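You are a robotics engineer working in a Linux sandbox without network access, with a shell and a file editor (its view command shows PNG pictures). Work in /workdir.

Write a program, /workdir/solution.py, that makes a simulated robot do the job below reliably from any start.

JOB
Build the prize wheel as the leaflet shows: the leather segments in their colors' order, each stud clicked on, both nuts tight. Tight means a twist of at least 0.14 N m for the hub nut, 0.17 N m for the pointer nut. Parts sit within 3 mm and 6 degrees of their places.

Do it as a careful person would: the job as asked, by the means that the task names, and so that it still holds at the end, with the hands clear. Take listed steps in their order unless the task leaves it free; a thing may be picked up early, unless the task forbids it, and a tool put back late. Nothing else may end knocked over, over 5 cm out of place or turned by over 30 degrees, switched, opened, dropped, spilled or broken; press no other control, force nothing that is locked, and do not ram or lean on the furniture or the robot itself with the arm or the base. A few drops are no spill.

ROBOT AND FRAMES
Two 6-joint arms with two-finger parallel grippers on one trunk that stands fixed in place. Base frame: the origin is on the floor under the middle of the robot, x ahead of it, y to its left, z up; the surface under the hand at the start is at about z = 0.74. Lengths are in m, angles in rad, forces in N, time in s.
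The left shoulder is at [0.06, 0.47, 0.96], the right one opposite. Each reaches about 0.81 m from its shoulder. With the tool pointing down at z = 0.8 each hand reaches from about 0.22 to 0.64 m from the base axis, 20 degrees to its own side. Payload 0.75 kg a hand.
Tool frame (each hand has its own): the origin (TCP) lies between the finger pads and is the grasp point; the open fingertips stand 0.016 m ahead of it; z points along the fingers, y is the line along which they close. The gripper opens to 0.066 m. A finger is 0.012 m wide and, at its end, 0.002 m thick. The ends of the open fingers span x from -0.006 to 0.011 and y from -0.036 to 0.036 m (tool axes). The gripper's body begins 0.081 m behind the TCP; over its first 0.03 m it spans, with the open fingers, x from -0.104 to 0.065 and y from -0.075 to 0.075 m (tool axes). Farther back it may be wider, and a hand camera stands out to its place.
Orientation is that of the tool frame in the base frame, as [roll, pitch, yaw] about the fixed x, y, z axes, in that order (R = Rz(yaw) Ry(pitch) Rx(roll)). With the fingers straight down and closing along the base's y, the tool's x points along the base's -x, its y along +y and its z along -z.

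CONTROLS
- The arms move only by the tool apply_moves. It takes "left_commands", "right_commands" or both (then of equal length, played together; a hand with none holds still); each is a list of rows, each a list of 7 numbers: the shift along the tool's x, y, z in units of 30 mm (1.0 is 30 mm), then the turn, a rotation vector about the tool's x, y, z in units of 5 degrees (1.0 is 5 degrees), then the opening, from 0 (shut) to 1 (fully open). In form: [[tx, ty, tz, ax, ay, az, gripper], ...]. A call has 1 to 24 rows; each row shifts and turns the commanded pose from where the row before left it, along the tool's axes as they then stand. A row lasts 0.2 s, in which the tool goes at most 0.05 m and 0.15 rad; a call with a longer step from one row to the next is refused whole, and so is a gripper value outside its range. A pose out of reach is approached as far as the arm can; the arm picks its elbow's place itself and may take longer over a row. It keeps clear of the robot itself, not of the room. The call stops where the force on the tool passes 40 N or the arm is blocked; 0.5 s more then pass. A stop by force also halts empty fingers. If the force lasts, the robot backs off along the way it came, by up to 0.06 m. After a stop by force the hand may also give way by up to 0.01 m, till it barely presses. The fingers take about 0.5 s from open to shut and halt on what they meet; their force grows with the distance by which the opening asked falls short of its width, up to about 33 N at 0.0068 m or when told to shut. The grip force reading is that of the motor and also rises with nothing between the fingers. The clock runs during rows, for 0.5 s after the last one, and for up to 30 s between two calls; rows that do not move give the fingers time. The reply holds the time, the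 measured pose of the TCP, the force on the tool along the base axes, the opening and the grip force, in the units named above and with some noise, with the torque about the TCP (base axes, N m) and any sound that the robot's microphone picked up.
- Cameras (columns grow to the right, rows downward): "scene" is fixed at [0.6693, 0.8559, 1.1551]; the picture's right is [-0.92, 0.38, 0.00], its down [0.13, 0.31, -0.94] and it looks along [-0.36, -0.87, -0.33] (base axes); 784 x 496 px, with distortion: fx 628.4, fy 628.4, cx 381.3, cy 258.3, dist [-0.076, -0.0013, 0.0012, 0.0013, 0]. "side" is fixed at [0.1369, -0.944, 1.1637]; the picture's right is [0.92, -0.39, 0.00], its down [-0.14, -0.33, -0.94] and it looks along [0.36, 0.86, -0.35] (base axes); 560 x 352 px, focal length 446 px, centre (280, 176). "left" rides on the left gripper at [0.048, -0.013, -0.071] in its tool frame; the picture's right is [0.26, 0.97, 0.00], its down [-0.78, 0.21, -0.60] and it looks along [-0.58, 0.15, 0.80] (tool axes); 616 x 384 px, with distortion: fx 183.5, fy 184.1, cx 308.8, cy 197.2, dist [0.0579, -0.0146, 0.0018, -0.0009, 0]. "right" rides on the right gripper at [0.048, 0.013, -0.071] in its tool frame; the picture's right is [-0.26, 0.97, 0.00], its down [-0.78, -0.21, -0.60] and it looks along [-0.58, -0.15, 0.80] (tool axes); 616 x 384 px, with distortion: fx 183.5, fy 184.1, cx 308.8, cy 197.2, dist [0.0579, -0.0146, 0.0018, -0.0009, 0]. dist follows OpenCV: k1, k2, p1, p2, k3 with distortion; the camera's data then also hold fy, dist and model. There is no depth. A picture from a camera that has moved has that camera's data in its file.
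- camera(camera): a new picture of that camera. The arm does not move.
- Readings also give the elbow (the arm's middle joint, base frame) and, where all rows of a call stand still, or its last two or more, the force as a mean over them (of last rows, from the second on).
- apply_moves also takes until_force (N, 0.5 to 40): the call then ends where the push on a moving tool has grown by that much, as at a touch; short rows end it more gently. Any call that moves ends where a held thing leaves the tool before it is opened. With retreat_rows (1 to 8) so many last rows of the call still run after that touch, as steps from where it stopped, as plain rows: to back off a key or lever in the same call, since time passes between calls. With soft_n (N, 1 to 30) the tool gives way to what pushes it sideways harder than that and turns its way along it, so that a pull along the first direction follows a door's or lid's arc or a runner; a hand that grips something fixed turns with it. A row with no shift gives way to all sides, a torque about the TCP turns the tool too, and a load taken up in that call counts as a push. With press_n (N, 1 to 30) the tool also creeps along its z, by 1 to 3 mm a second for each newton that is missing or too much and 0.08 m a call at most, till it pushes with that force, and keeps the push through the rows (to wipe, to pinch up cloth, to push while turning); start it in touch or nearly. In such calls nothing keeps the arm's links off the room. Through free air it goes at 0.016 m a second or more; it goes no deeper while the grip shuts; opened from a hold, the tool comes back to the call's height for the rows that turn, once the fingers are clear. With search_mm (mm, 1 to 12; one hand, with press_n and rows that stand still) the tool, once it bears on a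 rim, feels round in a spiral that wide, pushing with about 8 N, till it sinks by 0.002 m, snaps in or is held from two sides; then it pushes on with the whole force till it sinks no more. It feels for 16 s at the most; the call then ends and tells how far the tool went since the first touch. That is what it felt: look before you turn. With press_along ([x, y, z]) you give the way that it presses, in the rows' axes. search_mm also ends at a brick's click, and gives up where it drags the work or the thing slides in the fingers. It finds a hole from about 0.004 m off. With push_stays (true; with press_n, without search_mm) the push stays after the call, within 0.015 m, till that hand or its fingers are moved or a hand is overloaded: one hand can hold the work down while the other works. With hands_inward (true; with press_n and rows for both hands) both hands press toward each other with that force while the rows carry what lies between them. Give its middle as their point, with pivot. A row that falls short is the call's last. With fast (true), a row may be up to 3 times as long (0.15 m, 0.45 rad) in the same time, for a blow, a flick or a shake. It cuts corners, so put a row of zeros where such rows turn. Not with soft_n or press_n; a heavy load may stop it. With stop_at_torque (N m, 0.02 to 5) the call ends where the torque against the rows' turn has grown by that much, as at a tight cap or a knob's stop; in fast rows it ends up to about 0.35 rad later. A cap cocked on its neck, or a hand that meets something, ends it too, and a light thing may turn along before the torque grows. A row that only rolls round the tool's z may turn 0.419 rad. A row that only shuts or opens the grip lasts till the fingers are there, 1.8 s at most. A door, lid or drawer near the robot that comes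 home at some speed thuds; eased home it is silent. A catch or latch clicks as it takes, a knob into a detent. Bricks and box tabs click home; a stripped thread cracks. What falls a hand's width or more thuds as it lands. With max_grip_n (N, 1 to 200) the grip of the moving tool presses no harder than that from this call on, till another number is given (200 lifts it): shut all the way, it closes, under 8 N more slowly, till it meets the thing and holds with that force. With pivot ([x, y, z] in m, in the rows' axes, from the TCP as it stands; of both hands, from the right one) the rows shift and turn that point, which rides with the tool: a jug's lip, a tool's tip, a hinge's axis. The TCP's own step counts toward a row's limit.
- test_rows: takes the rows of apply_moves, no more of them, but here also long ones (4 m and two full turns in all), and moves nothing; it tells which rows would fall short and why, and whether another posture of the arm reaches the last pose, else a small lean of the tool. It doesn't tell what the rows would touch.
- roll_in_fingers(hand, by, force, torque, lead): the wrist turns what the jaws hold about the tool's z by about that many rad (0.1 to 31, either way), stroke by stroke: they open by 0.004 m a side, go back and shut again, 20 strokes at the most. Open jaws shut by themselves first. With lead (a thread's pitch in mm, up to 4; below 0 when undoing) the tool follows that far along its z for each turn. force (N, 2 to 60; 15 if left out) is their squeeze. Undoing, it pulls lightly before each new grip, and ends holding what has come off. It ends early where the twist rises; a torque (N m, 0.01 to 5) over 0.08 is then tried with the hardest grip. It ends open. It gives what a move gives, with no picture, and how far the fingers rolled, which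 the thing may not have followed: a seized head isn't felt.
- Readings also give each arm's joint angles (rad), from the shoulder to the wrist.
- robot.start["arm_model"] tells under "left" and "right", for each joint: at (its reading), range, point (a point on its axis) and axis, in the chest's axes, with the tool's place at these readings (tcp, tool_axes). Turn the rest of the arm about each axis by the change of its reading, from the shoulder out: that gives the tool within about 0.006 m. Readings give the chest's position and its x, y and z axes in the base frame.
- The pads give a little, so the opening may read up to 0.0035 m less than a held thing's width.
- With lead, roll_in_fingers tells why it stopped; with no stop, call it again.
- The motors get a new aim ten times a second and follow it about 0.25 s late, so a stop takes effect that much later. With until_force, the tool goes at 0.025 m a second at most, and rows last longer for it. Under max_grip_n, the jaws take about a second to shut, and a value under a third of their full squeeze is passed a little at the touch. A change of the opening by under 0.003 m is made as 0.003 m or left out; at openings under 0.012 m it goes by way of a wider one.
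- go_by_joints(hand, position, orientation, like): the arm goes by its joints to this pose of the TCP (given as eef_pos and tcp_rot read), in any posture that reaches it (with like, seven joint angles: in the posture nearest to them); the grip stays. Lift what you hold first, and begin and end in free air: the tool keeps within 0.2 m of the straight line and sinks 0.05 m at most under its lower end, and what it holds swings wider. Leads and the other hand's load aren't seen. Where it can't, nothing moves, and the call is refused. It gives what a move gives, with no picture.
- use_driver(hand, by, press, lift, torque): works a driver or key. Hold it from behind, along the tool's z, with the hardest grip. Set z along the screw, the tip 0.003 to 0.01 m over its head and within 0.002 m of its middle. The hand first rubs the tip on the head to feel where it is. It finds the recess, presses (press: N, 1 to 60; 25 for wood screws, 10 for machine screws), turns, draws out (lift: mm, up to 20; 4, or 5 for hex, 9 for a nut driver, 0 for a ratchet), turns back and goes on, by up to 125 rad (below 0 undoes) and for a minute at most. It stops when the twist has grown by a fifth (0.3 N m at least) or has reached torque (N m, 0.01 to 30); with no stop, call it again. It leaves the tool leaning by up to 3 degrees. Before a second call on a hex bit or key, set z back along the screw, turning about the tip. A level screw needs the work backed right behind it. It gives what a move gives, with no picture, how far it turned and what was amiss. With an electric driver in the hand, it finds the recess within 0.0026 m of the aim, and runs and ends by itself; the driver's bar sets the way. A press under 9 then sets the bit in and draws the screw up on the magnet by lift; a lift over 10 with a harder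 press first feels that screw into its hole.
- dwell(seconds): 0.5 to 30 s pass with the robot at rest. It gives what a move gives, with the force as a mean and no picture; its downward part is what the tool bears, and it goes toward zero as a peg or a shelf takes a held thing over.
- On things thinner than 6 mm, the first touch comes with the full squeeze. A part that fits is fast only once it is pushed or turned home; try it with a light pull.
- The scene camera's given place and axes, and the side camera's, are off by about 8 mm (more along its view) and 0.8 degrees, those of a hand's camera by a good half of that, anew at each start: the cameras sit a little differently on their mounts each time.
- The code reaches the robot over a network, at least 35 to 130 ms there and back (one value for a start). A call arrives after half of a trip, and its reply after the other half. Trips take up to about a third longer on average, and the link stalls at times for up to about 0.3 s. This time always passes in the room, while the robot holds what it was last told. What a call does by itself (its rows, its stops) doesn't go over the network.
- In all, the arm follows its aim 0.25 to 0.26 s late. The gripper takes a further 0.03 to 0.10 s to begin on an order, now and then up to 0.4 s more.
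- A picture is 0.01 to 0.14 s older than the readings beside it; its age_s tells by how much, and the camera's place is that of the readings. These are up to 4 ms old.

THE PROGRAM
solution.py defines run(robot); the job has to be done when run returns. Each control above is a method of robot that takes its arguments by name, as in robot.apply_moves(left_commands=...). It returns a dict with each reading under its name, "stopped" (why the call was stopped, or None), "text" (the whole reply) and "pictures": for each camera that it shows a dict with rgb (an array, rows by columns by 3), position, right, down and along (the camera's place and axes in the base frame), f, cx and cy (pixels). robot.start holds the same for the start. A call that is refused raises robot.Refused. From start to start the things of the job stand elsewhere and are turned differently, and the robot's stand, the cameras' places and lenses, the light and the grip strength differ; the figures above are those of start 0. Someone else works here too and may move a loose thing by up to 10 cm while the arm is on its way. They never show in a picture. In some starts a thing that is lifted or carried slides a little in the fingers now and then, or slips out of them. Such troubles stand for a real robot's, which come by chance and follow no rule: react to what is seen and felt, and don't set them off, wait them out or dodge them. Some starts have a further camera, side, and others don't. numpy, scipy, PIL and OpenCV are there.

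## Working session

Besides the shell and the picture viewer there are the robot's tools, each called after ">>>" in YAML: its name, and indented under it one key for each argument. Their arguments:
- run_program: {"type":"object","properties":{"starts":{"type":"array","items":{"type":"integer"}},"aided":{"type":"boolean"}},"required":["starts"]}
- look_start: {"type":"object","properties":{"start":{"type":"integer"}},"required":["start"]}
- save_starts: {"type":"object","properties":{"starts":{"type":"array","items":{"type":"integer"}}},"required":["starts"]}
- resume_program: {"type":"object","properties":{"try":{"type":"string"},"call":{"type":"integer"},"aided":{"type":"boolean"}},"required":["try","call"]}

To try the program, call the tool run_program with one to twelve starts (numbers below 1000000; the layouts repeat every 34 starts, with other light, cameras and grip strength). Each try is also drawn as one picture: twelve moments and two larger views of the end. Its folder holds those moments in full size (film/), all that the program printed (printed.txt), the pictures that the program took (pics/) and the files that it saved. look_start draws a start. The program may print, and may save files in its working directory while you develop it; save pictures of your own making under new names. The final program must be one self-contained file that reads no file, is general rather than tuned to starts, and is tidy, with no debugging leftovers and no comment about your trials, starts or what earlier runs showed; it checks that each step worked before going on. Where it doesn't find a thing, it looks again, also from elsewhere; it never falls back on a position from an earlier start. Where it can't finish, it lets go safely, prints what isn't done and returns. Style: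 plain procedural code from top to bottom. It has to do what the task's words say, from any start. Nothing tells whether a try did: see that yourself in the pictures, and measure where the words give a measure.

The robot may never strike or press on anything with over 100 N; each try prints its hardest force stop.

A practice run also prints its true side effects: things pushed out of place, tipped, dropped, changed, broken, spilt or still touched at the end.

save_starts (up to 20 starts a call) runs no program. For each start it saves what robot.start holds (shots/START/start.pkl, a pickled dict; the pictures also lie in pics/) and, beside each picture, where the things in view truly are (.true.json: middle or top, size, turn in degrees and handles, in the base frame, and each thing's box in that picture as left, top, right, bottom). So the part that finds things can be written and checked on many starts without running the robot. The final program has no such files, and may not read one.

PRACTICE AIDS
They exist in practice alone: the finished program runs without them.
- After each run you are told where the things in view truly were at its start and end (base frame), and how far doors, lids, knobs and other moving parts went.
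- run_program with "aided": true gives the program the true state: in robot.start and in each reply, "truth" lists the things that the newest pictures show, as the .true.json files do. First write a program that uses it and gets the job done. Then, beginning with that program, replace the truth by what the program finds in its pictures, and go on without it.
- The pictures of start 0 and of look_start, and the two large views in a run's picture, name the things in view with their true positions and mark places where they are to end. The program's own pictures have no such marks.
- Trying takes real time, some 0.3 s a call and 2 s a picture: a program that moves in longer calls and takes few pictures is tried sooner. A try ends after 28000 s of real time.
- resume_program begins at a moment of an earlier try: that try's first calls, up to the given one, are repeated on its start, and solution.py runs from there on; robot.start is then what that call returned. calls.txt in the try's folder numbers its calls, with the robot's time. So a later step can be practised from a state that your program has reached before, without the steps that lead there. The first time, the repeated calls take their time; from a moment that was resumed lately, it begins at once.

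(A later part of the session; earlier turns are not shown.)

```bash
cd /workdir; cat src/a_geometry.py src/b_arms.py
```

```text
"""Builds the prize wheel with two arms, guided by the two hand cameras.

A Kalman filter holds the places of all parts together with the errors of both arms. Every picture
refines it by fitting the parts' edges. Lengths are in metres, except that shapes are written in mm.
"""
import itertools

import cv2
import numpy as np
from scipy.spatial import ConvexHull
from scipy.spatial.transform import Rotation

MM = 0.001
DEG = np.pi / 180
X, Y, Z = np.eye(3)


class Record:
    """Named values."""

    def __init__(self, **values):
        self.__dict__.update(values)


class Trouble(Exception):
    """A step did not work out."""


# ---------------------------------------------------------------- poses (4 x 4 matrices)

def pose(position=(0, 0, 0), rotation=np.eye(3)):
    result = np.eye(4)
    result[:3, :3], result[:3, 3] = rotation, position
    return result


def spin(vector):
    return cv2.Rodrigues(np.asarray(vector, float))[0]


def spin_vector(rotation):
    return Rotation.from_matrix(rotation).as_rotvec()


def inverse(frame):
    return pose(-frame[:3, 3] @ frame[:3, :3], frame[:3, :3].T)


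def carry(frame, points):
    return np.asarray(points) @ frame[:3, :3].T + frame[:3, 3]


def nudge(frame, step):
    """The frame shifted and turned by six numbers in its own axes."""
    return frame @ pose(step[:3], spin(step[3:]))


def gap(start, end):
    """The six numbers that nudge one frame onto another."""
    between = inverse(start) @ end
    return np.r_[between[:3, 3], spin_vector(between[:3, :3])]


def adjoint(frame):
    """Maps a small nudge of a frame to the same motion in the axes the frame is given in."""
    result = np.kron(np.eye(2), frame[:3, :3])
    result[:3, 3:] = np.cross(frame[:3, 3], frame[:3, :3].T).T
    return result


def raised(frame, height):
    return pose(height * Z) @ frame


def turned(frame, angle):
    return frame @ pose(rotation=spin(angle * Z))


def backed(frame, distance):
    return frame @ pose(-distance * Z)


def heading(vector):
    return np.arctan2(vector[1], vector[0])


def wrap(angle, period=2 * np.pi):
    return (angle + period / 2) % period - period / 2


def lean(frame):
    """The angle between a frame's z and the vertical."""
    return np.arccos(np.clip(frame[2, 2], -1, 1))


def norm(vector):
    return np.linalg.norm(vector, axis=-1)


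# ---------------------------------------------------------------- shapes (mm)

def circle(radius, corners=24, x=0.0):
    angles = np.arange(corners) * 2 * np.pi / corners
    return np.c_[x + radius * np.cos(angles), radius * np.sin(angles)]


def mirrored(half):
    return np.array(list(half) + [(x, -y) for x, y in reversed(half)], float)


def square(half, x=0.0):
    return mirrored([(x + half, half), (x - half, half)])


def rounded(outline, radius):
    points = []
    for before, corner, after in zip(np.roll(outline, 1, 0), outline, np.roll(outline, -1, 0)):
        first = heading(corner - before)
        bend = wrap(heading(after - corner) - first)
        centre = corner + spin(first * Z)[:2, :2] @ [-radius * np.tan(bend / 2), radius]
        points += [centre + radius * np.array([np.sin(a), -np.cos(a)]) for a in first + np.linspace(0, bend, 6)]
    return np.array(points)


def level(outline, height):
    return np.c_[outline, np.full(len(outline), height)]


def prism(outline, bottom, top):
    return np.vstack([level(outline, bottom), level(outline, top)])


def lathed(profile, corners=24):
    return np.vstack([level(circle(radius, corners), height) for radius, height in profile])


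def solid(pieces, holes=(), width=0.0, symmetry=0):
    """A shape made of convex pieces, with the rims of its holes as further edges.

    width is the width at which it is gripped, symmetry the number of like turns (0 if round).
    """
    hulls, ends, normals, sharp = [], [], [], []
    for points in pieces:
        points = np.asarray(points, float) * MM
        hull = ConvexHull(points)
        middle = (points.min(0) + points.max(0)) / 2
        hulls.append(Record(points=points[hull.vertices], planes=np.unique(hull.equations.round(7), axis=0),
                            middle=middle, radius=norm(points - middle).max()))
        for face, neighbours in enumerate(hull.neighbors):
            for corner, other in enumerate(neighbours):
                pair = hull.equations[[face, other], :3]
                if other > face and pair[0] @ pair[1] < 0.99999:
                    ends.append(points[np.delete(hull.simplices[face], corner)])
                    normals.append(pair)
                    sharp.append(pair[0] @ pair[1] < 0.6)
    for rim in holes:
        for edge in zip(rim * MM, np.roll(rim, 1, 0) * MM):
            ends.append(edge)
            normals.append([Z if rim[0, 2] > 0 else -Z] * 2)
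            sharp.append(True)
    points = np.vstack([hull.points for hull in hulls])
    middle = (points.min(0) + points.max(0)) / 2
    return Record(hulls=hulls, ends=np.array(ends), normals=np.array(normals), sharp=np.array(sharp), points=points,
                  middle=middle, radius=norm(points - middle).max(), height=points[:, 2].max(),
                  width=width * MM, symmetry=symmetry, holes=[rim * MM for rim in holes])


def bored(outline, height, hole, width, symmetry):
    return solid([prism(outline, 0, height)], [level(hole, height), level(hole, 0)], width, symmetry)


TABLE, MAT = 0.740, 0.752
MAT_SIZE = np.array([0.33, 0.84])
PIN_CIRCLE, POINTER_PIN = 66.3 * MM, 125.4 * MM
SEGMENT_ARC = [(91 * np.cos(a) - 66.3, 91 * np.sin(a)) for a in np.linspace(2, 28.1, 7) * DEG]
SHAPES = {
    'mat': solid([prism(mirrored([(165, 420), (-165, 420)]), 0, 12)], symmetry=2),
    'plinth': solid([prism(rounded(mirrored([(150, 25), (59.6, 95), (-95, 95)]), 19.7), 0, 19.4),
                     prism(circle(4.8, 12), 19.4, 79.2), prism(circle(2.6, 8), 79.2, 85.5),
                     prism(square(3.65, 125.4), 19.4, 87.3), prism(circle(2.6, 8, 125.4), 87.3, 96)], [], 9.6, 1),
    'bush': bored(circle(19, 36), 16, circle(5.2), 38, 0),
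    'disc': solid([prism(circle(93, 72), 0, 7.5), prism(circle(12.7), 7.5, 34)]
                  + [prism(circle(2.85, 10, 66.3), 7.5, 30) @ spin(k * 60 * DEG * Z) for k in range(6)]
                  + [prism(mirrored([(89.2, 1), (42.6, 1)]), 7.5, 11.8) @ spin((k * 60 + 30) * DEG * Z)
                     for k in range(6)], [level(circle(5.3), 34)], 26, 6),
    'segment': bored(mirrored(SEGMENT_ARC + [(-31.3, 16.8)]), 14, circle(3.1, 16), 56, 1),
    'stud': solid([lathed([(7.5, 0), (7.5, 10), (6.9, 12.3), (5.3, 14.2), (2.9, 15.5), (0.5, 16)], 20)],
                  [level(circle(3.1, 12), 0)], 15),
    'cover': solid([lathed([(26, 0), (26, 16.3), (7, 17.3)], 36)], [level(circle(6), 17.3), level(circle(6), 0)], 52),
    'hub nut': solid([lathed([(8, 0), (8, 7)], 16), lathed([(15, 7), (15, 18), (11, 22), (4, 24)])], width=30),
    'post': bored(square(11), 60, square(4), 22, 4),
    'arrow': bored(mirrored([(58.7, 0.3), (29.7, 12), (-11.3, 11.55)]), 10, square(4), 23.5, 1),
    'pointer nut': solid([lathed([(7, 0), (7, 7)], 16), lathed([(12.5, 7), (12.5, 13), (11.1, 15.3)], 32)],
                         [level(circle(3.4), 15.3)], 24.5),
}


# One finger in the tool's axes, with y counted outward from its pad.
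BLADE = np.array([(-1.2, 0.1, 16), (8.9, 0.1, 16), (-1.2, 2.1, 16), (8.9, 2.1, 16),
                  (-27.1, 7.2, -57), (12, 7.2, -57), (-27.1, 11.8, -57), (25, 28.7, -57)])
KNUCKLE = np.array([(x + 17.5, y, z - 49.7) for x, z in circle(10.5, 10) for y in (7, 27)])
FINGER_ROOT = np.array([(x, y, z) for x, z in ((-28, -57), (24, -57), (-32, -81), (36, -81)) for y in (7, 28)])
CUBE = np.array(list(itertools.product((-1, 1), repeat=3)))
FINGER = solid([(piece[:, None] + 0.9 * CUBE).reshape(-1, 3) for piece in (BLADE, KNUCKLE, FINGER_ROOT)])
BODY = np.array([(x, y, z) for x in (-104, 65) for y in (-75, 75) for z in (-81, -130)])
GRIPPER_CORNERS = np.vstack([BODY, [(x, y, 16) for x in (-2, 9) for y in (-36, 36)]]) * MM


# ---------------------------------------------------------------- the arms' kinematics

SIDES = {'left': -1, 'right': 1}
LINKS = np.array([np.hypot(0.0595, 0.3), 0.3, 0.1997])
KINK = np.arctan2(0.0595, 0.3)
JOINT_RANGE = np.array([[-1.5, -1.7, 0.75, -1.4, 0.25, -2.85], [1.9, 1.15, 2.9, 1.4, 2.05, 2.85]])


def chain(side, joints, links=LINKS):
    """The tool's pose from the shoulder, and the motions that its joints and link lengths cause."""
    frame, motions, stretches = np.eye(4), [], []
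    for axis, angle, link in ((side * Z, joints[0], None), (Y, joints[1] + KINK, 0), (Y, joints[2] - KINK, 1),
                              (side * Z, joints[3], None), (Y, joints[4], None), (side * Z, joints[5], 2)):
        motions.append(adjoint(frame)[:, 3:] @ axis)
        frame = frame @ pose(rotation=spin(axis * angle))
        if link is not None:
            stretches.append(np.r_[frame[:3, 2], 0, 0, 0])
            frame = frame @ pose(links[link] * Z)
    return frame, np.array(motions + stretches).T


def joints_for(side, tool, links=LINKS):
    """The joint angles that put the tool at a pose from the shoulder, with the elbow up."""
    wrist = tool[:3, 3] - links[2] * tool[:3, 2]
    bend = np.arccos(np.clip((wrist @ wrist - links[:2] @ links[:2]) / (2 * links[0] * links[1]), -1, 1))
    upper = np.arctan2(norm(wrist[:2]), wrist[2]) - heading(links[:2] @ [[1, 0], [np.cos(bend), np.sin(bend)]])
    rest = (spin(heading(wrist) * Z) @ spin((upper + bend) * Y)).T @ tool[:3, :3]
    return np.array([side * heading(wrist), upper - KINK, bend + KINK, side * heading(rest[:2, 2]),
                     np.arccos(np.clip(rest[2, 2], -1, 1)), side * np.arctan2(rest[2, 1], -rest[2, 0])])


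def tool_axes(yaw, tilt=0.0, toward=None):
    """The tool pointing down with its camera looking along yaw, its tip then swung toward a heading."""
    toward = yaw if toward is None else toward
    return spin(tilt * np.array([np.sin(toward), -np.cos(toward), 0])) @ spin(yaw * Z) @ np.diag([-1.0, 1, -1])


# ---------------------------------------------------------------- the estimate of arms and things

WOBBLE = np.r_[[0.4 * MM] * 3, [0.0025] * 3]
world = Record()


def tool_reading(reply, name):
    return pose(reply[name + '_eef_pos'], Rotation.from_euler('xyz', reply[name + '_tcp_rot']).as_matrix())


def camera_reading(picture):
    axes = Rotation.from_matrix(np.c_[picture['right'], picture['down'], picture['along']])
    return pose(picture['position'], axes.as_matrix())


def begin_estimate(start):
    world.nodes, world.things, world.hands = [], {}, {}
    world.covariance = np.zeros((0, 0))
    for name, side in SIDES.items():
        shoulder = pose([0.06, -0.47 * side, 0.96])
        base = add_node(None, shoulder, np.r_[4 * MM, 3 * MM, 3 * MM, 0.005, 0.005, 0.003])
        hand = add_node(base, np.eye(4), np.r_[[0.012] * 3, [0.04] * 3, [3 * MM] * 3])
        hand.name, hand.side, hand.shoulder, hand.errors, hand.held = name, side, shoulder, np.zeros(9), None
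        hand.wobble = add_node(hand, np.eye(4), WOBBLE)
        hand.mount = inverse(tool_reading(start, name)) @ camera_reading(start['pictures'][name])
        hand.camera = add_node(hand.wobble, hand.mount, np.r_[[4 * MM] * 3, [0.008] * 3])
        hand.opening = start[name + '_grip_width']
        set_joints(hand, joints_for(side, inverse(shoulder) @ tool_reading(start, name)))
        world.hands[name] = hand


def add_node(parent, local, doubt):
    """A frame that rides on its parent, with its own errors in the filter."""
    size = len(world.covariance)
    node = Record(parent=parent, local=local, slot=slice(size, size + len(doubt)), errors=None)
    world.covariance = np.pad(world.covariance, (0, len(doubt)))
    world.nodes.append(node)
    forget(node, doubt)
    return node


def forget(node, doubt):
    world.covariance[node.slot] = world.covariance[:, node.slot] = 0
    loosen(node, doubt)


def loosen(node, doubt, frame=None):
    """Allows for a node having moved by so much, in its own axes or in those of a frame."""
    axes = np.eye(len(doubt)) if frame is None else adjoint(inverse(place(node)) @ frame)
    world.covariance[node.slot, node.slot] += axes @ np.diag(np.square(doubt)) @ axes.T


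def place(node):
    return np.eye(4) if node is None else place(node.parent) @ node.local


def sway(node):
    """How the filter's errors move a node, in base axes."""
    if node is None:
        return np.zeros((6, len(world.covariance)))
    result = sway(node.parent)
    if node.errors is None:
        result[:, node.slot] = adjoint(place(node))
    else:
        result[:, node.slot] = adjoint(place(node.parent)) @ node.motions
    return result


def relative_sway(node, other):
    """How the filter's errors nudge a node as seen from another."""
    return adjoint(inverse(place(node))) @ (sway(node) - sway(other))


def pose_arm(hand):
    hand.local, hand.motions = chain(hand.side, hand.joints + hand.errors[:6], LINKS + hand.errors[6:])


def set_joints(hand, joints):
    hand.joints = joints
    hand.wobble.local = np.eye(4)
    forget(hand.wobble, WOBBLE)
    pose_arm(hand)


def correct(rows, misses):
    """The filter's update from measurements that are scaled to a noise of one."""
    spread = world.covariance @ rows.T
    gain = np.linalg.solve(rows @ spread + np.eye(len(rows)), spread.T).T
    world.covariance -= gain @ spread.T
    world.covariance = (world.covariance + world.covariance.T) / 2
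    change = gain @ misses
    for node in world.nodes:
        if node.errors is None:
            node.local = nudge(node.local, change[node.slot])
        else:
            node.errors += change[node.slot]
            pose_arm(node)


def hang(node, parent):
    """From now on the node rides on another parent."""
    change = np.eye(len(world.covariance))
    change[node.slot] = relative_sway(node, parent)
    world.covariance = change @ world.covariance @ change.T
    node.local, node.parent = inverse(place(parent)) @ place(node), parent


def put_thing(name, kind, frame, covariance):
    """Enters a thing into the estimate, or starts anew with it."""
    thing = world.things.setdefault(name, world.things.get(name) or add_node(None, frame, np.zeros(6)))
    thing.name, thing.kind, thing.shape, thing.parent, thing.local = name, kind, SHAPES[kind], None, frame
    thing.score, thing.seen, thing.sure, thing.mounted, thing.clicked = 0.0, None, False, False, False
    forget(thing, np.zeros(6))
    world.covariance[thing.slot, thing.slot] = covariance
    return thing
```

```bash
cd /workdir; cat src/g_plan.py
```

```text
# ---------------------------------------------------------------- choosing grips and places

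# Where the pads take each kind of part (mm), and the tool's yaws that fit it (degrees; None for any).
GRIPS = {'plinth': ((0, 0, 36), None), 'bush': ((0, 0, 8), None), 'disc': ((0, 0, 22), None),
         'segment': ((-3.3, 0, 7), (90, 270)), 'stud': ((0, 0, 6.5), None), 'cover': ((0, 0, 8), None),
         'hub nut': ((0, 0, 12), None), 'post': ((0, 0, 36), (0, 90, 180, 270)), 'arrow': ((10, 0, 6.2), (0, 180)),
         'pointer nut': ((0, 0, 10.5), None)}
FINGERTIP = BLADE[:2] * [MM, 0, MM]
EASY_SPAN = 0.55
PRESS_OPENING = 4 * MM
CELL = 4 * MM


def skin(shape, spacing):
    """Points along all edges of a shape."""
    return np.vstack([np.linspace(*ends, int(norm(ends[1] - ends[0]) / spacing) + 2) for ends in shape.ends])


BARE_FINGER, BARE_BODY = solid([BLADE, KNUCKLE, FINGER_ROOT]), solid([BODY])
FINGER_SKIN, BODY_SKIN = skin(BARE_FINGER, 4 * MM), skin(BARE_BODY, 10 * MM)


def distance_to(shape, frame, points):
    """How near points come to a shape, up to 2 cm."""
    points, nearest = carry(inverse(frame), points), 0.02
    for hull in shape.hulls:
        near = points[norm(points - hull.middle) < hull.radius + 0.02]
        if len(near):
            nearest = min(nearest, (near @ hull.planes[:, :3].T + hull.planes[:, 3]).max(1).min())
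    return nearest


def leaflet_distance(points):
    """How near points come to the room of the leaflet, which leans back behind the mat."""
    offset = points - place(world.things['mat'])[:3, 3]
    front = MAT_SIZE[0] / 2 + 0.3 * offset[:, 2] - offset[:, 0]
    return np.maximum(front, abs(offset[:, 1]) - 0.25).min()


def room(tool, opening, skip=None):
    """The least distance of the gripper from things. The floor counts as 4 mm lower than it is."""
    pieces = [(BARE_FINGER, frame, FINGER_SKIN) for frame in finger_frames(tool, opening)]
    pieces.append((BARE_BODY, tool, BODY_SKIN))
    points = np.vstack([carry(frame, spots) for _, frame, spots in pieces])
    nearest = min(points[:, 2].min() - TABLE + 4 * MM, leaflet_distance(points))
    for thing in world.things.values():
        frame = place(thing)
        if thing.kind == 'mat':
            nearest = min(nearest, distance_to(thing.shape, raised(frame, -4 * MM), points))
        elif thing is not skip and norm((frame - tool)[:2, 3]) < thing.shape.radius + 0.22:
            corners = carry(frame, thing.shape.points)
            nearest = min(nearest, distance_to(thing.shape, frame, points),
                          *(distance_to(shape, piece, corners) for shape, piece, _ in pieces))
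    return nearest


def crowding(tool, opening, skip=None, turn=0.0):
    """How cramped the gripper is, with the wheel turned by an angle; infinite if it touches."""
    disc = world.things['disc']
    present, disc.local = disc.local, turned(disc.local, turn)
    free = room(tool, opening, skip)
    disc.local = present
    return np.inf if free < 1 * MM else max(0.0, 5 - free / MM) * 0.4


def strain(hand, tool):
    """How awkward a pose is for the arm; infinite if it or the way up from it is out of reach."""
    joints = joints_at(hand, tool)
    if (joints < JOINT_RANGE[0]).any() or (joints > JOINT_RANGE[1] - 0.1).any() or joints[5] < JOINT_RANGE[0, 5] + 0.1:
        return np.inf
    if not reachable(hand, raised(tool, 0.03), 0.1):
        return np.inf
    return 0.1 * joints[5] ** 2 + 0.5 * joints[3] ** 2 + 3 * max(0, 0.95 - joints[2])


def option(frame, cost=0.0, turn=0.0):
    """A pose to choose, with its cost and the turn of the wheel that it needs."""
    return Record(frame=frame, cost=cost, turn=turn)


def cheapest(hand, options, opening, skip, limit):
    """The tool pose with the lowest cost under a limit, counting strain and crowding."""
    best = None
    rated = [option(choice.frame, choice.cost + strain(hand, choice.frame), choice.turn)
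             for choice in options if choice.cost < limit]
    for choice in sorted(rated, key=lambda choice: choice.cost):
        if choice.cost >= limit:
            break
        choice.cost += crowding(choice.frame, opening, skip, choice.turn)
        if choice.cost < limit:
            best, limit = choice, choice.cost
    return best


def pads_at(point, axes, floor):
    """The tool with its pads at a point, or as much higher as keeps its tips off a floor."""
    tips = (FINGERTIP - PAD) @ axes[2] + point[2]
    return pose(point - axes @ PAD + max(0, floor + 2 * MM - tips.min()) * Z, axes)


def tips_on(point, axes):
    """The tool with its fingertips resting on a point."""
    return pose(point - axes @ FINGERTIP.mean(0) + np.ptp(FINGERTIP @ axes[2]) / 2 * Z, axes)


def approach_opening(thing):
    return min(thing.shape.width + 14 * MM, FULL_OPENING)


def release_opening(thing):
    return thing.shape.width + 8 * MM


def plan_move(thing, places, most_tilt=45, keep_turn=False):
    """The best hand and grip with which an upright thing gets to one of some places, or None."""
    point, yaws = np.array(GRIPS[thing.kind][0]) * MM, GRIPS[thing.kind][1] or range(0, 360, 20)
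    groups = [[yaw] for yaw in yaws] if keep_turn or thing.shape.symmetry == 1 else [yaws]
    tilts = sorted(range(-most_tilt, most_tilt + 1, 5), key=abs)
    best, limit = None, np.inf
    for tilt, hand, group in itertools.product(tilts, world.hands.values(), groups):
        grips = [pads_at(point, tool_axes(yaw * DEG, tilt * DEG), 0) for yaw in group]
        starts = [option(place(thing) @ grip, max(tilt / 15, -tilt / 20)) for grip in grips]
        start = cheapest(hand, starts, approach_opening(thing), None, limit)
        if start:
            ends = [option(end.frame @ grip, start.cost + end.cost, end.turn) for end in places for grip in grips]
            end = cheapest(hand, ends, release_opening(thing), thing, limit)
            if end:
                grip, limit = inverse(place(thing)) @ start.frame, end.cost
                best = Record(hand=hand, grip=grip, target=end.frame @ inverse(grip), turn=end.turn, cost=end.cost,
                              tilt=tilt)
    return best


def clearance(skip):
    """A function that tells how far points on the table are from things."""
    free = np.ones((400, 250), np.uint8)
    for thing in world.things.values():
        if thing.kind != 'mat' and thing not in skip:
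            cells = (carry(place(thing), thing.shape.points)[:, :2] + [0, 0.8]) / CELL
            cv2.fillConvexPoly(free, cv2.convexHull(cells.round().astype(np.int32)), 0)
    distances = cv2.distanceTransform(free, cv2.DIST_L2, 5) * CELL

    def at(points):
        cells = np.clip((points[..., :2] + [0, 0.8]) / CELL, 0, [249, 399]).round().astype(int)
        return distances[cells[..., 1], cells[..., 0]]
    return at


def free_places(thing, receiver, giver):
    """Places on the mat where one hand can leave a thing upright for another."""
    radius = norm((thing.shape.points - thing.shape.middle)[:, :2]).max()
    points = np.array([(x, y, MAT) for x in np.arange(0.28, 0.62, 0.01) for y in np.arange(-0.5, 0.5, 0.01)])
    free = clearance([thing])(points) - radius
    costs = ((0.04 - free).clip(0) / 0.02 + (span(receiver, points) - EASY_SPAN).clip(0) / 0.01
             + (span(giver, points) - EASY_SPAN).clip(0) / 0.05 + norm(points - place(thing)[:3, 3]) / 0.5
             + ~on_mat(points, radius + 0.025) * 0.5)
    costs[(free < 8 * MM) | ~on_mat(points, min(radius + 0.01, 0.04))] = np.inf
    places = []
    while len(places) < 5 and costs.min() < np.inf:
        places.append((points[costs.argmin()], costs.min()))
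        costs[norm(points - places[-1][0]) < 0.035] = np.inf
    yaws = np.arange(0, 360, 30) * DEG if thing.shape.symmetry in (1, 4) else [0.0]
    return [option(rested(thing.shape, spin(yaw * Z), point), cost) for point, cost in places for yaw in yaws]


def plan_righting(thing):
    """A grip and a place with which a tumbled part gets upright, or else onto its side in the open; or None."""
    frame = place(thing)
    point = carry(frame, np.array(GRIPS[thing.kind][0]) * MM)
    hand, floor = nearest_hand(point), carry(frame, thing.shape.points)[:, 2].min()
    lines = [frame[:3, :3] @ spin(yaw * DEG * Z) @ Y for yaw in GRIPS[thing.kind][1] or range(0, 360, 10)]
    flattest = min(abs(across[2]) for across in lines)
    yaws = {round(heading(across) / DEG - 90) for across in lines if abs(across[2]) < flattest + 0.03}
    if thing.kind == 'stud' and abs(frame[2, 2]) < 0.3:
        yaws |= {round(heading(frame[:3, 2]) / DEG + side) for side in (-90, 90)}
    spots = {tuple(end.frame[:2, 3]): end for end in free_places(thing, hand, hand)}.values()
    choices = []
    for yaw, first, last in itertools.product(yaws, range(-45, 46, 5), range(-45, 46, 5)):
        tool = pads_at(point, tool_axes(yaw * DEG, first * DEG), floor)
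        left = np.arccos(np.clip(tool_axes(0, last * DEG)[2] @ tool[:3, :3].T @ frame[:3, 2], -1, 1)) / DEG
        if left < 27 or 65 < left < 110:
            cost = max(0, left - 12) / 6 if left < 27 else 9 + max(0, left - 88) / 5
            choices.append((cost + (first ** 2 + last ** 2) / 1500, yaw, first, last, tool))
    best, limit, starts = None, np.inf, {}
    for cost, yaw, first, last, tool in sorted(choices, key=lambda choice: choice[0]):
        if (yaw, first) not in starts:
            starts[yaw, first] = cheapest(hand, [option(tool)], approach_opening(thing), None, limit - cost)
        if starts[yaw, first]:
            grip = inverse(frame) @ tool
            ends = [option(set_on_floor(thing, grip, pose(end.frame[:3, 3], tool_axes(way * DEG, last * DEG))),
                           cost + starts[yaw, first].cost + end.cost)
                    for end in spots for way in range(0, 360, 30) if cost + end.cost < limit]
            for end in ends:
                top = (end.frame @ inverse(grip))[:3, 2]
                end.cost += (top[2] < 0.5) * (1 + np.cos(heading(top) - outward(hand, end.frame[:3, 3])))
            end = cheapest(hand, ends, release_opening(thing), thing, limit)
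            if end:
                best, limit = Record(hand=hand, grip=grip, target=end.frame @ inverse(grip), cost=end.cost), end.cost
    return best


def set_on_floor(thing, grip, tool):
    """The tool raised or lowered until its tips or the thing in its grip meet the floor."""
    points = np.vstack([carry(tool @ inverse(grip), thing.shape.points), carry(tool, FINGERTIP)])
    return raised(tool, floor_height(tool[:3, 3]) - points[:, 2].min())


def plan_dial(turn):
    """The hand and the poses with which shut fingertips turn the wheel by an angle, or None."""
    disc, best, limit = world.things['disc'], None, np.inf
    shares = np.linspace(0, 1, 2 * int(abs(turn) / 0.25) + 3)
    segments = [thing.local[:3, 3] for thing in world.things.values()
                if thing.kind == 'segment' and thing.parent is disc]
    for tilt, hand, sector, side in itertools.product(range(0, 40, 8), world.hands.values(), range(6), (17, -17)):
        point = spin((60 * sector + side) * DEG * Z) @ [0.078, 0, 7.8 * MM]
        point[2] += 14 * MM * any(norm(point - segment) < 0.035 for segment in segments)
        points = [carry(turned(place(disc), share * turn), point) for share in shares]
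        way = outward(hand, points[len(points) // 2])
        tools = [tips_on(point, tool_axes(way, tilt * DEG)) for point in points]
        cost = tilt / 15 + max(strain(hand, tool) for tool in tools) + hand.name.startswith('l') * 0.1
        for share, tool in zip(shares, tools):
            if cost < limit:
                cost += crowding(raised(tool, 6 * MM), 0, None, share * turn) / len(tools)
        if cost < limit:
            best, limit = Record(hand=hand, tools=tools, opening=0), cost
    return best


def plan_press(stud):
    """The hand, its pose and the turn of the wheel with which the fingertips bear on a stud, or None."""
    disc, best = world.things['disc'], None
    for hand in world.hands.values():
        options = []
        for turn, tilt, twist in itertools.product(np.arange(-150, 181, 30) * DEG, range(0, 21, 4), (0, -90, 90)):
            top = carry(turned(place(disc), turn) @ stud.local, stud.shape.height * Z)
            axes = tool_axes(outward(hand, top) + twist * DEG, tilt * DEG, outward(hand, top))
            options.append(option(tips_on(top, axes), tilt / 10 + (3 + abs(turn)) * bool(turn), turn))
        choice = cheapest(hand, options, PRESS_OPENING, stud, best.cost if best else np.inf)
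        if choice:
            best, choice.hand = choice, hand
    return best


def plan_slide(thing):
    """The hand and the poses with which two fingertips slide a flat part to where it is easier to grip, or None."""
    frame, free = place(thing), clearance([thing])
    top = carry(frame, np.array([*GRIPS[thing.kind][0][:2], 0]) * MM + thing.shape.height * Z)
    hand, outline = nearest_hand(top), skin(thing.shape, 0.01)
    way, least = outward(hand, top), min(free(carry(frame, outline)).min(), 6 * MM)
    grips = [pads_at(np.array(GRIPS[thing.kind][0]) * MM, tool_axes(yaw * DEG, tilt * DEG), 0)
             for yaw in GRIPS[thing.kind][1] or [0, 60, 120] for tilt in (-30, -15, 0, 15, 30)]

    def trouble(frame):
        wrists = np.array([carry(frame @ grip, -LINKS[2] * Z) for grip in grips])
        return max(span(hand, wrists).min(), 0.5) - 2 * min(free(carry(frame, outline)).min(), 0.015)

    choices = []
    for length, bearing, turn in itertools.product((0, 0.02, 0.04, 0.07), range(0, 360, 30), (-35, -20, 0, 20, 35)):
        moves = [pose(top + share * length * spin(bearing * DEG * Z)[:, 0], spin(share * turn * DEG * Z)) @ pose(-top)
                 for share in np.linspace(0, 1, 6)]
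        swept = np.array([carry(move @ frame, outline) for move in moves])
        climbs = (on_mat(swept) & (swept[..., 2] < MAT - 3 * MM)).sum(1)
        if free(swept).min() >= least and climbs.max() <= climbs[0] + 2 and in_work_area(swept[-1]).all():
            if on_mat(carry(moves[-1], top), 0.01) or not on_mat(top):
                choices.append((trouble(moves[-1] @ frame) + 0.05 * length, turn, moves))
    for cost, turn, moves in sorted(choices, key=lambda choice: choice[0])[:40]:
        for tilt in range(0, 50, 5):
            tools = [move @ tips_on(top, tool_axes(way - turn * DEG / 2, tilt * DEG)) for move in moves]
            if cost < trouble(frame) and all(strain(hand, tool) + crowding(tool, 0.014, thing) < 4 for tool in tools):
                return Record(hand=hand, tools=tools, opening=0.014)
    return None


def plan_drag(handle, rate):
    """A move of the plinth by a handle on its spindle. rate tells the cost of places for spindle and pointer pin."""
    plinth = world.things['plinth']
    frame = place(plinth)
    free = clearance([thing for thing in world.things.values() if thing.mounted or thing is plinth])
    outline = carry(frame, skin(solid([plinth.shape.hulls[0].points / MM]), 0.01))
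    corners = carry(frame, plinth.shape.hulls[0].points)
    shifts = np.array([(x, y, 0) for x in np.arange(-0.2, 0.1, 0.01) for y in np.arange(-0.3, 0.3, 0.01)] + [0 * Z])
    costs = rate(frame[:3, 3] + shifts, carry(frame, POINTER_PIN * X) + shifts) + norm(shifts) / 0.3
    for shift in shifts[np.argsort(costs)[:np.count_nonzero(costs < costs[-1] - 0.3)]]:
        if (on_mat(corners + shift, -0.01) >= on_mat(corners, -0.01)).all() and all(
                free(outline + share * shift).min() >= min(free(outline).min() - CELL, 0.01 + 0.1 * norm(share * shift))
                for share in np.linspace(0.1, 1, 10)):
            plan = plan_move(handle, [option(pose(shift) @ place(handle))], 35, keep_turn=True)
            if plan:
                plan.shift = shift
                return plan
    return None
```

```bash
cd /workdir; cat src/f_motion.py src/h_handling.py
```

```text
# ---------------------------------------------------------------- moving an arm

FULL_OPENING = 0.066
TRAVEL_HEIGHT = 0.878
JOINT_STIFFNESS = np.array([43, 265, 227, 10.4, 37, 10.4])
PAD = np.array([3.5, 0, 11]) * MM
SURVEY = ((0.29, 0.1, 0.96, 15), (0.37, 0.06, 0.97, 15), (0.46, 0.14, 0.96, 15), (0.52, 0.27, 0.95, 150),
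          (0.56, 0.4, 0.95, 15), (0.45, 0.44, 0.96, 15), (0.31, 0.42, 0.96, 15))


def begin_motion(robot):
    world.robot, world.clicks = robot, 0
    for hand in world.hands.values():
        hand.slack, hand.grip, hand.reply = np.zeros(6), 1.0, robot.start
        hand.command = hand.joints - droop(hand, hand.joints)[0]


def joints_at(hand, tool):
    """The joint readings at which the tool truly has a pose."""
    return joints_for(hand.side, inverse(place(hand.parent)) @ tool, LINKS + hand.errors[6:]) - hand.errors[:6]


def tool_at(hand, joints):
    return place(hand.parent) @ chain(hand.side, joints + hand.errors[:6], LINKS + hand.errors[6:])[0]


def reachable(hand, tool, stretch=0.0):
    joints = joints_at(hand, tool)
    return (joints > JOINT_RANGE[0] - stretch * (np.arange(6) == 2)).all() and (joints < JOINT_RANGE[1]).all()


def levers(hand, joints, point):
    """How fast each joint moves a point of the tool."""
    frame, motions = chain(hand.side, joints)
    return motions[:3, :6] + np.cross(motions[3:, :6].T, carry(frame, point)).T


def droop(hand, joints):
    """How far the joints sag under the arm's weight, and how far their friction lets them trail."""
    speeds = levers(hand, joints, -0.1 * Z)
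    sag = -speeds[2] * [0, 0.04, 0.033, 0, 0, 0]
    return sag, np.array([0.0022 / norm(speeds[:, 0]), -0.026 * speeds[2, 1], 0.008, 0.003, 0.003, 0.0045])


def free_joints(hand):
    """Where the joints come to rest under their present aim if nothing touches the arm."""
    sag, play = droop(hand, hand.joints)
    return hand.command + sag - play * hand.slack


def anchor(hand, share=1.0):
    """Infers from the readings of a free arm where its motors aim."""
    hand.command = hand.command + share * (hand.joints - free_joints(hand))


def recall(hand):
    """Puts the arm of the estimate where the last readings have it."""
    hand.opening = hand.reply[hand.name + '_grip_width']
    set_joints(hand, joints_for(hand.side, inverse(hand.shoulder) @ tool_reading(hand.reply, hand.name)))


def take_reply(hand, reply):
    hand.reply = reply
    recall(hand)
    world.clicks += any(line.startswith('heard') and 'snap' in line for line in reply['text'].splitlines())
    if 'commanded pose is now the measured one' in reply['text']:
        hand.command, hand.slack = hand.joints, np.zeros(6)


def drive(hand, path, **options):
    """Sends the motors' aim through a list of joint angles. Tells whether a torque that was asked for ended it."""
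    rows = []
    for joints in path:
        start, frame = hand.command, chain(hand.side, hand.command)[0]
        whole = gap(frame, chain(hand.side, joints)[0])
        count = int(max(norm(whole[:3]) / 0.04, norm(whole[3:]) / 0.13, abs(joints - start).max() / 0.16)) + 1
        for share in np.arange(1, count + 1) / count:
            before, frame = frame, chain(hand.side, start + share * (joints - start))[0]
            rows.append([*(gap(before, frame) / np.repeat([0.03, 5 * DEG], 3)).tolist(), float(hand.grip)])
        hand.command, hand.slack = joints, np.clip(hand.slack + (joints - start) / droop(hand, joints)[1], -1, 1)
    for first in range(0, len(rows), 24):
        take_reply(hand, world.robot.apply_moves(**{hand.name + '_commands': rows[first:first + 24]}, **options))
        if hand.reply['stopped']:
            anchor(hand, 'commanded pose is now the measured one' not in hand.reply['text'])
            if 'the torque grew' in hand.reply['stopped']:
                return True
            raise Trouble(f'the {hand.name} arm was stopped: {hand.reply["stopped"]}')
    return False


def follow(hand, path, force=None, learn=0.5, **options):
    """Moves the joints along a path in spite of sag and friction, bearing on what it touches with a force.

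    learn is how far the end of the path may be trusted to lie in free air.
    """
    aims, before, slack = [], free_joints(hand), hand.slack
    for joints in path:
        sag, play = droop(hand, joints)
        if force is not None:
            joints = joints + force @ levers(hand, joints, PAD) / JOINT_STIFFNESS
        slack = np.where(abs(joints - before) > 5e-4, np.sign(joints - before), slack)
        aims.append(joints - sag + play * slack)
        before = joints
    stopped = drive(hand, aims, **options)
    anchor(hand, learn if force is None else 0.0)
    return stopped


def line(hand, start, goal, spacing=0.02):
    """Joint angles along a straight move of the tool."""
    step = gap(start, goal)
    count = int(max(norm(step[:3]) / spacing, norm(step[3:]) / 0.1)) + 1
    return [joints_at(hand, nudge(start, step * share)) for share in np.arange(1, count + 1) / count]


def glide(hand, goal, spacing=0.02, **options):
    follow(hand, line(hand, place(hand), goal, spacing), **options)


def settle(hand, goal, tolerance=1 * MM, tries=4):
    """Corrects a free arm until the pads are where the goal has them, above all sideways."""
    for _ in range(tries):
        miss = carry(goal, PAD) - carry(place(hand), PAD)
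        if norm(gap(place(hand), goal)[3:]) > 1.2 * DEG:
            glide(hand, goal)
        elif norm(miss * [1, 1, 0.4]) > tolerance:
            pulls = levers(hand, hand.joints, PAD)[:, :3]
            step = np.linalg.solve(pulls.T @ pulls + 1e-3 * np.eye(3), pulls.T @ miss)
            follow(hand, [hand.joints + np.r_[step, 0, 0, 0]])


def relax(hand):
    """Takes all push out of the arm, which friction then holds where it is."""
    drive(hand, [hand.joints - droop(hand, hand.joints)[0]])
    hand.slack = np.zeros(6)


def set_grip(hand, opening, squeeze=200):
    """Opens or shuts the fingers on the spot."""
    hand.grip = min(opening / FULL_OPENING, 1.0)
    rows = [[0] * 6 + [float(hand.grip)]]
    take_reply(hand, world.robot.apply_moves(**{hand.name + '_commands': rows}, max_grip_n=squeeze))


def lowest(hand, tool):
    """How far down the gripper and its load reach."""
    points = [carry(tool, GRIPPER_CORNERS)]
    if hand.held:
        points.append(carry(tool @ hand.held.local, hand.held.shape.points))
    return np.vstack(points)[:, 2].min()


def aloft(hand, tool):
    """The pose raised over all parts, and drawn toward the shoulder if it is too far out there."""
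    tool = raised(tool, max(0.0, TRAVEL_HEIGHT - lowest(hand, tool)))
    inward = (hand.shoulder - tool)[:3, 3] * [1, 1, 0]
    while joints_at(hand, tool)[2] < JOINT_RANGE[0, 2] - 0.15 and norm(tool[:2, 3] - hand.shoulder[:2, 3]) > 0.3:
        tool = pose(0.005 * inward) @ tool
    return tool


def sweep(hand, goal):
    """Takes the tool up, over everything and down to a goal."""
    start, end = aloft(hand, place(hand)), aloft(hand, goal)
    path = line(hand, place(hand), start, 0.035)
    twists = joints_at(hand, start)[5], joints_at(hand, end)[5]
    wrists = [carry(frame, -LINKS[2] * Z) for frame in (start, end)]
    count = int(max(norm(wrists[1] - wrists[0]) / 0.07, abs(twists[1] - twists[0]) / 0.25, 2)) + 1
    for share in np.arange(1, count + 1) / count:
        axis = (1 - share) * start[:3, 2] + share * end[:3, 2]
        axes = tool_axes(0, np.arctan2(norm(axis[:2]), -axis[2]), heading(axis))
        joints = joints_at(hand, pose((1 - share) * wrists[0] + share * wrists[1] + LINKS[2] * axes[:, 2], axes))
        joints[5] = (1 - share) * twists[0] + share * twists[1]
        path.append(joints_at(hand, aloft(hand, tool_at(hand, joints))))
    follow(hand, path + path[-1:] + line(hand, end, goal, 0.03), learn=1.0)


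def park(hand):
    rest = pose([0.28, -0.5 * hand.side, 0.98], tool_axes(0))
    if norm((place(hand) - rest)[:3, 3]) > 0.05:
        sweep(hand, rest)


def travel(hand, goal):
    """Takes the tool to a goal, with the other arm out of the way."""
    for other in world.hands.values():
        if other is not hand:
            park(other)
    sweep(hand, goal)


def snap(hand):
    view = make_view(hand, world.robot.camera(camera=hand.name)['pictures'][hand.name])
    enter(view)
    return view


def outward(hand, point):
    return heading(np.asarray(point) - hand.shoulder[:3, 3])


def span(hand, points):
    """The level distance of points from a hand's shoulder."""
    return norm(np.asarray(points)[..., :2] - hand.shoulder[:2, 3])


def nearest_hand(point):
    return min(world.hands.values(), key=lambda hand: span(hand, point))


def survey(twist=0):
    """Pictures of the whole work area from both hands, with the cameras turned by some degrees."""
    views = []
    for hand in world.hands.values():
        hand.grip = 1.0
        for x, y, z, yaw in SURVEY:
            point = np.array([x, -hand.side * y - 0.05, z])
            goals = (pose(point, tool_axes((yaw + twist) * DEG * hand.side, tilt * DEG, outward(hand, point)))
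                     for tilt in range(0, 45, 4))
            goal = next((goal for goal in goals if reachable(hand, goal)), None)
            if goal is not None:
                travel(hand, goal)
                views.append(snap(hand))
    return views


# ---------------------------------------------------------------- keeping track of the parts

def middle(thing):
    return carry(place(thing), thing.shape.middle)


def unsettle(thing, amount):
    """Allows for a thing having moved by some millimetres in the ways that are open to it."""
    if thing.parent in world.hands.values():
        loosen(thing, amount * np.array([MM, 0.1 * MM, MM, 0.003, 0.03, 0.003]), place(thing.parent) @ pose(PAD))
    elif thing.mounted:
        loosen(thing, amount * MM / PIN_CIRCLE * np.r_[0, 0, 0, 0, 0, thing.kind == 'disc'])
        unsettle(thing.parent, amount / 2)
    else:
        loosen(thing, amount * np.array([MM, MM, 0.05 * MM, 0.001, 0.001, 0.3 * MM / thing.shape.radius]),
               pose(middle(thing)))


def look(hand, *things):
    """Takes a picture and fits things in it. Each thing's `seen` tells whether the picture bore it out."""
    view = snap(hand)
    for thing in things:
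        thing.seen = track(view, thing)
        if thing.seen is False and thing.kind != 'mat':
            unsettle(thing, 5)
            thing.seen = track(view, thing)
    log('look', *('%s%s%.0f' % (t.name[:4].strip() + t.name[5:6] * (t.kind == 'stud'), {True: '+', False: '-', None: '?'}[t.seen], t.score * 100) for t in things))
    return view


def wheel():
    """The big parts that show where the wheel stands."""
    return [thing for thing in map(world.things.get, ('plinth', 'disc', *SEGMENTS, 'cover'))
            if thing and (thing.mounted or thing.kind == 'plinth')]


def vantage(hand, point, distance, twist=0.0):
    """A free pose of the tool that points at a spot from about that far."""
    way = outward(hand, point)
    choices = itertools.product((0, 0.02, 0.04, 0.07, 0.1, 0.15, 0.2), range(0, 50, 8))
    for extra, tilt in sorted(choices, key=lambda choice: choice[0] + choice[1] * MM):
        tool = pose(point, tool_axes(way + twist, tilt * DEG, way)) @ pose([0.02, 0, -distance - extra])
        if strain(hand, tool) < np.inf and room(tool, FULL_OPENING) > 0.012:
            return tool
    raise Trouble('there is no place to look from')


def views_of(point, distance, twists):
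    hand = nearest_hand(point)
    hand.grip, views = 1.0, []
    for twist in twists:
        travel(hand, vantage(hand, point, distance, twist * DEG))
        views.append(snap(hand))
    return views


def examine(name, point):
    """Looks closely at whether and how a part lies at a point."""
    kind = PARTS[name][0]
    point = np.r_[point[:2], floor_height(point) + 8 * MM]
    if kind in CIRCLES:
        return match_part(name, views_of(point, 0.035, (-110, 0, 110)), point)
    return find_part(name, views_of(point, 0.035 + SHAPES[kind].radius, (-60, 60)), True, (point, 0.04))


def likely_places(name, views):
    if PARTS[name][0] in CIRCLES:
        return round_spots(views, PARTS[name][0], [world.things.get(name)])[:2]
    return [middle(world.things[name])] if find_part(name, views, True) else []


def locate(name):
    """Makes sure of where and how a loose part lies, looking ever wider for it."""
    thing = world.things.get(name)
    if thing and thing.sure:
        return thing
    last_seen = [np.r_[middle(thing)[:2], MAT]] if thing else []
    for wider in range(4):
        if wider == 0:
            points = last_seen
        elif wider == 1:
            points = last_seen and likely_places(name, views_of(last_seen[0], 0.13, (-110, 0, 110)))
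        else:
            points = likely_places(name, survey(-80 * (wider == 2)))
        if any(examine(name, point) for point in points):
            thing = world.things[name]
            log('located', name, middle(thing), 'lean %.0f' % (lean(place(thing)) / DEG), truth_near(thing))
            thing.sure = True
            return thing
        log('not found', name, wider)
    raise Trouble(f'the {name} is not to be found')


# ---------------------------------------------------------------- picking and placing

def over(hand, tool, height):
    """A pose above another, drawn back along the fingers as far as the arm's reach demands."""
    ways = [raised(backed(tool, share * height), (1 - share) * height) for share in np.linspace(0, 1, 5)]
    return next((way for way in ways if reachable(hand, way, 0.1)), ways[-1])


def same_turn(frame, like):
    """A round part's pose, turned about its axis to resemble another."""
    between = inverse(frame) @ like
    return turned(frame, np.arctan2(between[1, 0] - between[0, 1], between[0, 0] + between[1, 1]))


def grips(hand, thing):
    """Whether the shut fingers stand as far apart as a thing is wide."""
    return abs(hand.opening + 1.2 * MM - thing.shape.width) < 3.5 * MM


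def grasp(thing, plan):
    """Shuts the fingers on a thing."""
    hand, first = plan.hand, place(thing)
    hand.grip = approach_opening(thing) / FULL_OPENING

    def goal():
        return (place(thing) if thing.shape.symmetry else same_turn(place(thing), first)) @ plan.grip

    travel(hand, over(hand, goal(), 0.06))
    look(hand, thing, world.things['mat'])
    if thing.seen is False:
        thing.sure = False
        raise Trouble(f'the {thing.name} is not where it was')
    glide(hand, over(hand, goal(), 0.024))
    look(hand, thing)
    if thing.seen is False or room(goal(), approach_opening(thing)) < -1 * MM or not reachable(hand, goal(), 0.1):
        thing.sure = thing.seen
        raise Trouble(f'the {thing.name} cannot be gripped as planned')
    settle(hand, over(hand, goal(), 0.02), 1.5 * MM, 2)
    glide(hand, raised(goal(), 1 * MM), 0.01)
    settle(hand, goal(), 1 * MM, 2)
    log('grasp', thing.name, mmdeg(gap(goal(), place(hand))))
    set_grip(hand, 0)
    if not grips(hand, thing):
        log('opening', hand.opening)
        thing.sure = False
        raise Trouble(f'the fingers missed the {thing.name}')


def take(thing, plan):
    """Grips a thing and lifts it."""
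    hand = plan.hand
    grasp(thing, plan)
    hang(thing, hand)
    hand.held, thing.mounted = thing, False
    loosen(thing, np.r_[1 * MM, 1.5 * MM, 0.5 * MM, 0.02, 0.02, 0.04], place(hand) @ pose(PAD))
    glide(hand, over(hand, place(hand), 0.03))
    look(hand, thing)
    log('held', hand.opening, mmdeg(gap(inverse(plan.grip), thing.local)))
    check_hold(hand)


def check_hold(hand):
    if not grips(hand, hand.held):
        raise Trouble(f'the {hand.held.name} has slipped')


def open_and_back_off(hand, thing):
    relax(hand)
    set_grip(hand, release_opening(thing))
    glide(hand, over(hand, place(hand), 0.04))


def put_down(hand, target):
    """Leaves the held thing on the mat."""
    thing = hand.held

    def goal():
        frame = target if lean(target) > 5 * DEG or thing.shape.symmetry else same_turn(target, place(thing))
        return set_on_floor(thing, inverse(thing.local), frame @ inverse(thing.local))

    travel(hand, over(hand, set_on_floor(thing, inverse(thing.local), target @ inverse(thing.local)), 0.025))
    unsettle(thing, 1)
    look(hand, thing, world.things['mat'])
    check_hold(hand)
    glide(hand, raised(goal(), 3 * MM))
    glide(hand, goal(), force=-1.5 * Z)
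    log('put down', mmdeg(gap(goal(), place(hand))))
    hang(thing, None)
    hand.held = None
    open_and_back_off(hand, thing)
    if lean(place(thing)) < 50 * DEG:
        upright = rested(thing.shape, same_turn(np.eye(4), place(thing))[:3, :3], middle(thing))
        put_thing(thing.name, thing.kind, upright, np.diag(np.square([2 * MM, 2 * MM, 0.3 * MM, 0.003, 0.003, 0.05])))
        look(hand, thing)
    thing.sure = lean(target) < 5 * DEG and thing.seen


def stroke(thing, plan, push):
    """Moves a thing by pressing the fingertips on its top."""
    hand, before = plan.hand, place(thing)
    hand.grip = plan.opening / FULL_OPENING
    travel(hand, over(hand, plan.tools[0], 0.035))
    look(hand, thing)
    if thing.seen is False and not thing.mounted:
        thing.sure = False
        raise Trouble(f'the {thing.name} is not where it was')
    tools = [place(thing) @ inverse(before) @ tool for tool in plan.tools]
    glide(hand, raised(tools[0], 5 * MM))
    glide(hand, tools[0], force=-push * Z)
    start = place(hand)
    follow(hand, [joints_at(hand, tool) for tool in tools[1:] + tools[-1:]], force=-push * Z)
    log('stroke', mmdeg(gap(tools[0], start)), mmdeg(gap(tools[-1], place(hand))))
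    end = place(hand)
    relax(hand)
    glide(hand, over(hand, place(hand), 0.04))
    return start, end


def wheel_turn():
    return heading(world.things['disc'].local[:3, 0])


def turn_wheel(goal, tolerance):
    """Dials the wheel to an angle on the plinth."""
    disc = world.things['disc']
    for _ in range(8):
        rest = wrap(goal - wheel_turn())
        log('wheel', rest / DEG)
        if abs(rest) < tolerance:
            return
        step = rest / np.ceil(abs(rest) / (75 * DEG))
        plan = plan_dial(step) or plan_dial(step / 2)
        if plan is None:
            raise Trouble('the wheel is out of reach')
        tips = [carry(inverse(place(disc)) @ tool, FINGERTIP.mean(0)) for tool in stroke(disc, plan, 3.5)]
        disc.local = turned(disc.local, wrap(heading(tips[1]) - heading(tips[0])))
        unsettle(disc, 3 + 5 * abs(step))
        before = wheel_turn()
        look(plan.hand, *wheel())
        log('dial error', wrap(wheel_turn() - before) / DEG, truth_line(['disc']))
    raise Trouble('the wheel does not turn as it should')


def slide(thing):
    plan = plan_slide(thing) if thing.kind in ('segment', 'arrow') else None
    if plan is None:
        thing.sure = False
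        raise Trouble(f'the {thing.name} is out of reach')
    start, end = stroke(thing, plan, 5)
    thing.local = end @ inverse(start) @ thing.local
    thing.sure = False


def drag_plinth(handle, rate):
    """Slides the plinth over the mat for as long as that improves its place."""
    plinth = world.things['plinth']
    for _ in range(3):
        plan = plan_drag(handle, rate)
        if plan is None:
            return
        hand = plan.hand
        log('DRAG', hand.name, plan.tilt, plan.shift)
        grasp(handle, plan)
        start = place(hand)
        path = line(hand, start, pose(plan.shift) @ start, 0.008)
        follow(hand, path + path[-1:], force=8 * plan.shift / norm(plan.shift) - 3 * Z)
        log('dragged', (place(hand) - start)[:3, 3], force(hand))
        relax(hand)
        plinth.local = pose((carry(place(hand), PAD) - carry(start, PAD)) * [1, 1, 0]) @ plinth.local
        loosen(plinth, [3 * MM, 3 * MM, 0, 0, 0, 0.03 + 0.6 * norm(plan.shift)])
        unsettle(world.things['disc'], 5)
        open_and_back_off(hand, handle)
        travel(hand, vantage(hand, place(plinth)[:3, 3] + 0.06 * Z, 0.11, 0.0))
        look(hand, plinth, world.things['disc'], world.things['mat'])
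        log('plinth', place(plinth)[:3, 3], heading(place(plinth)[:3, 0]) / DEG, truth_line(['plinth', 'disc']))
```

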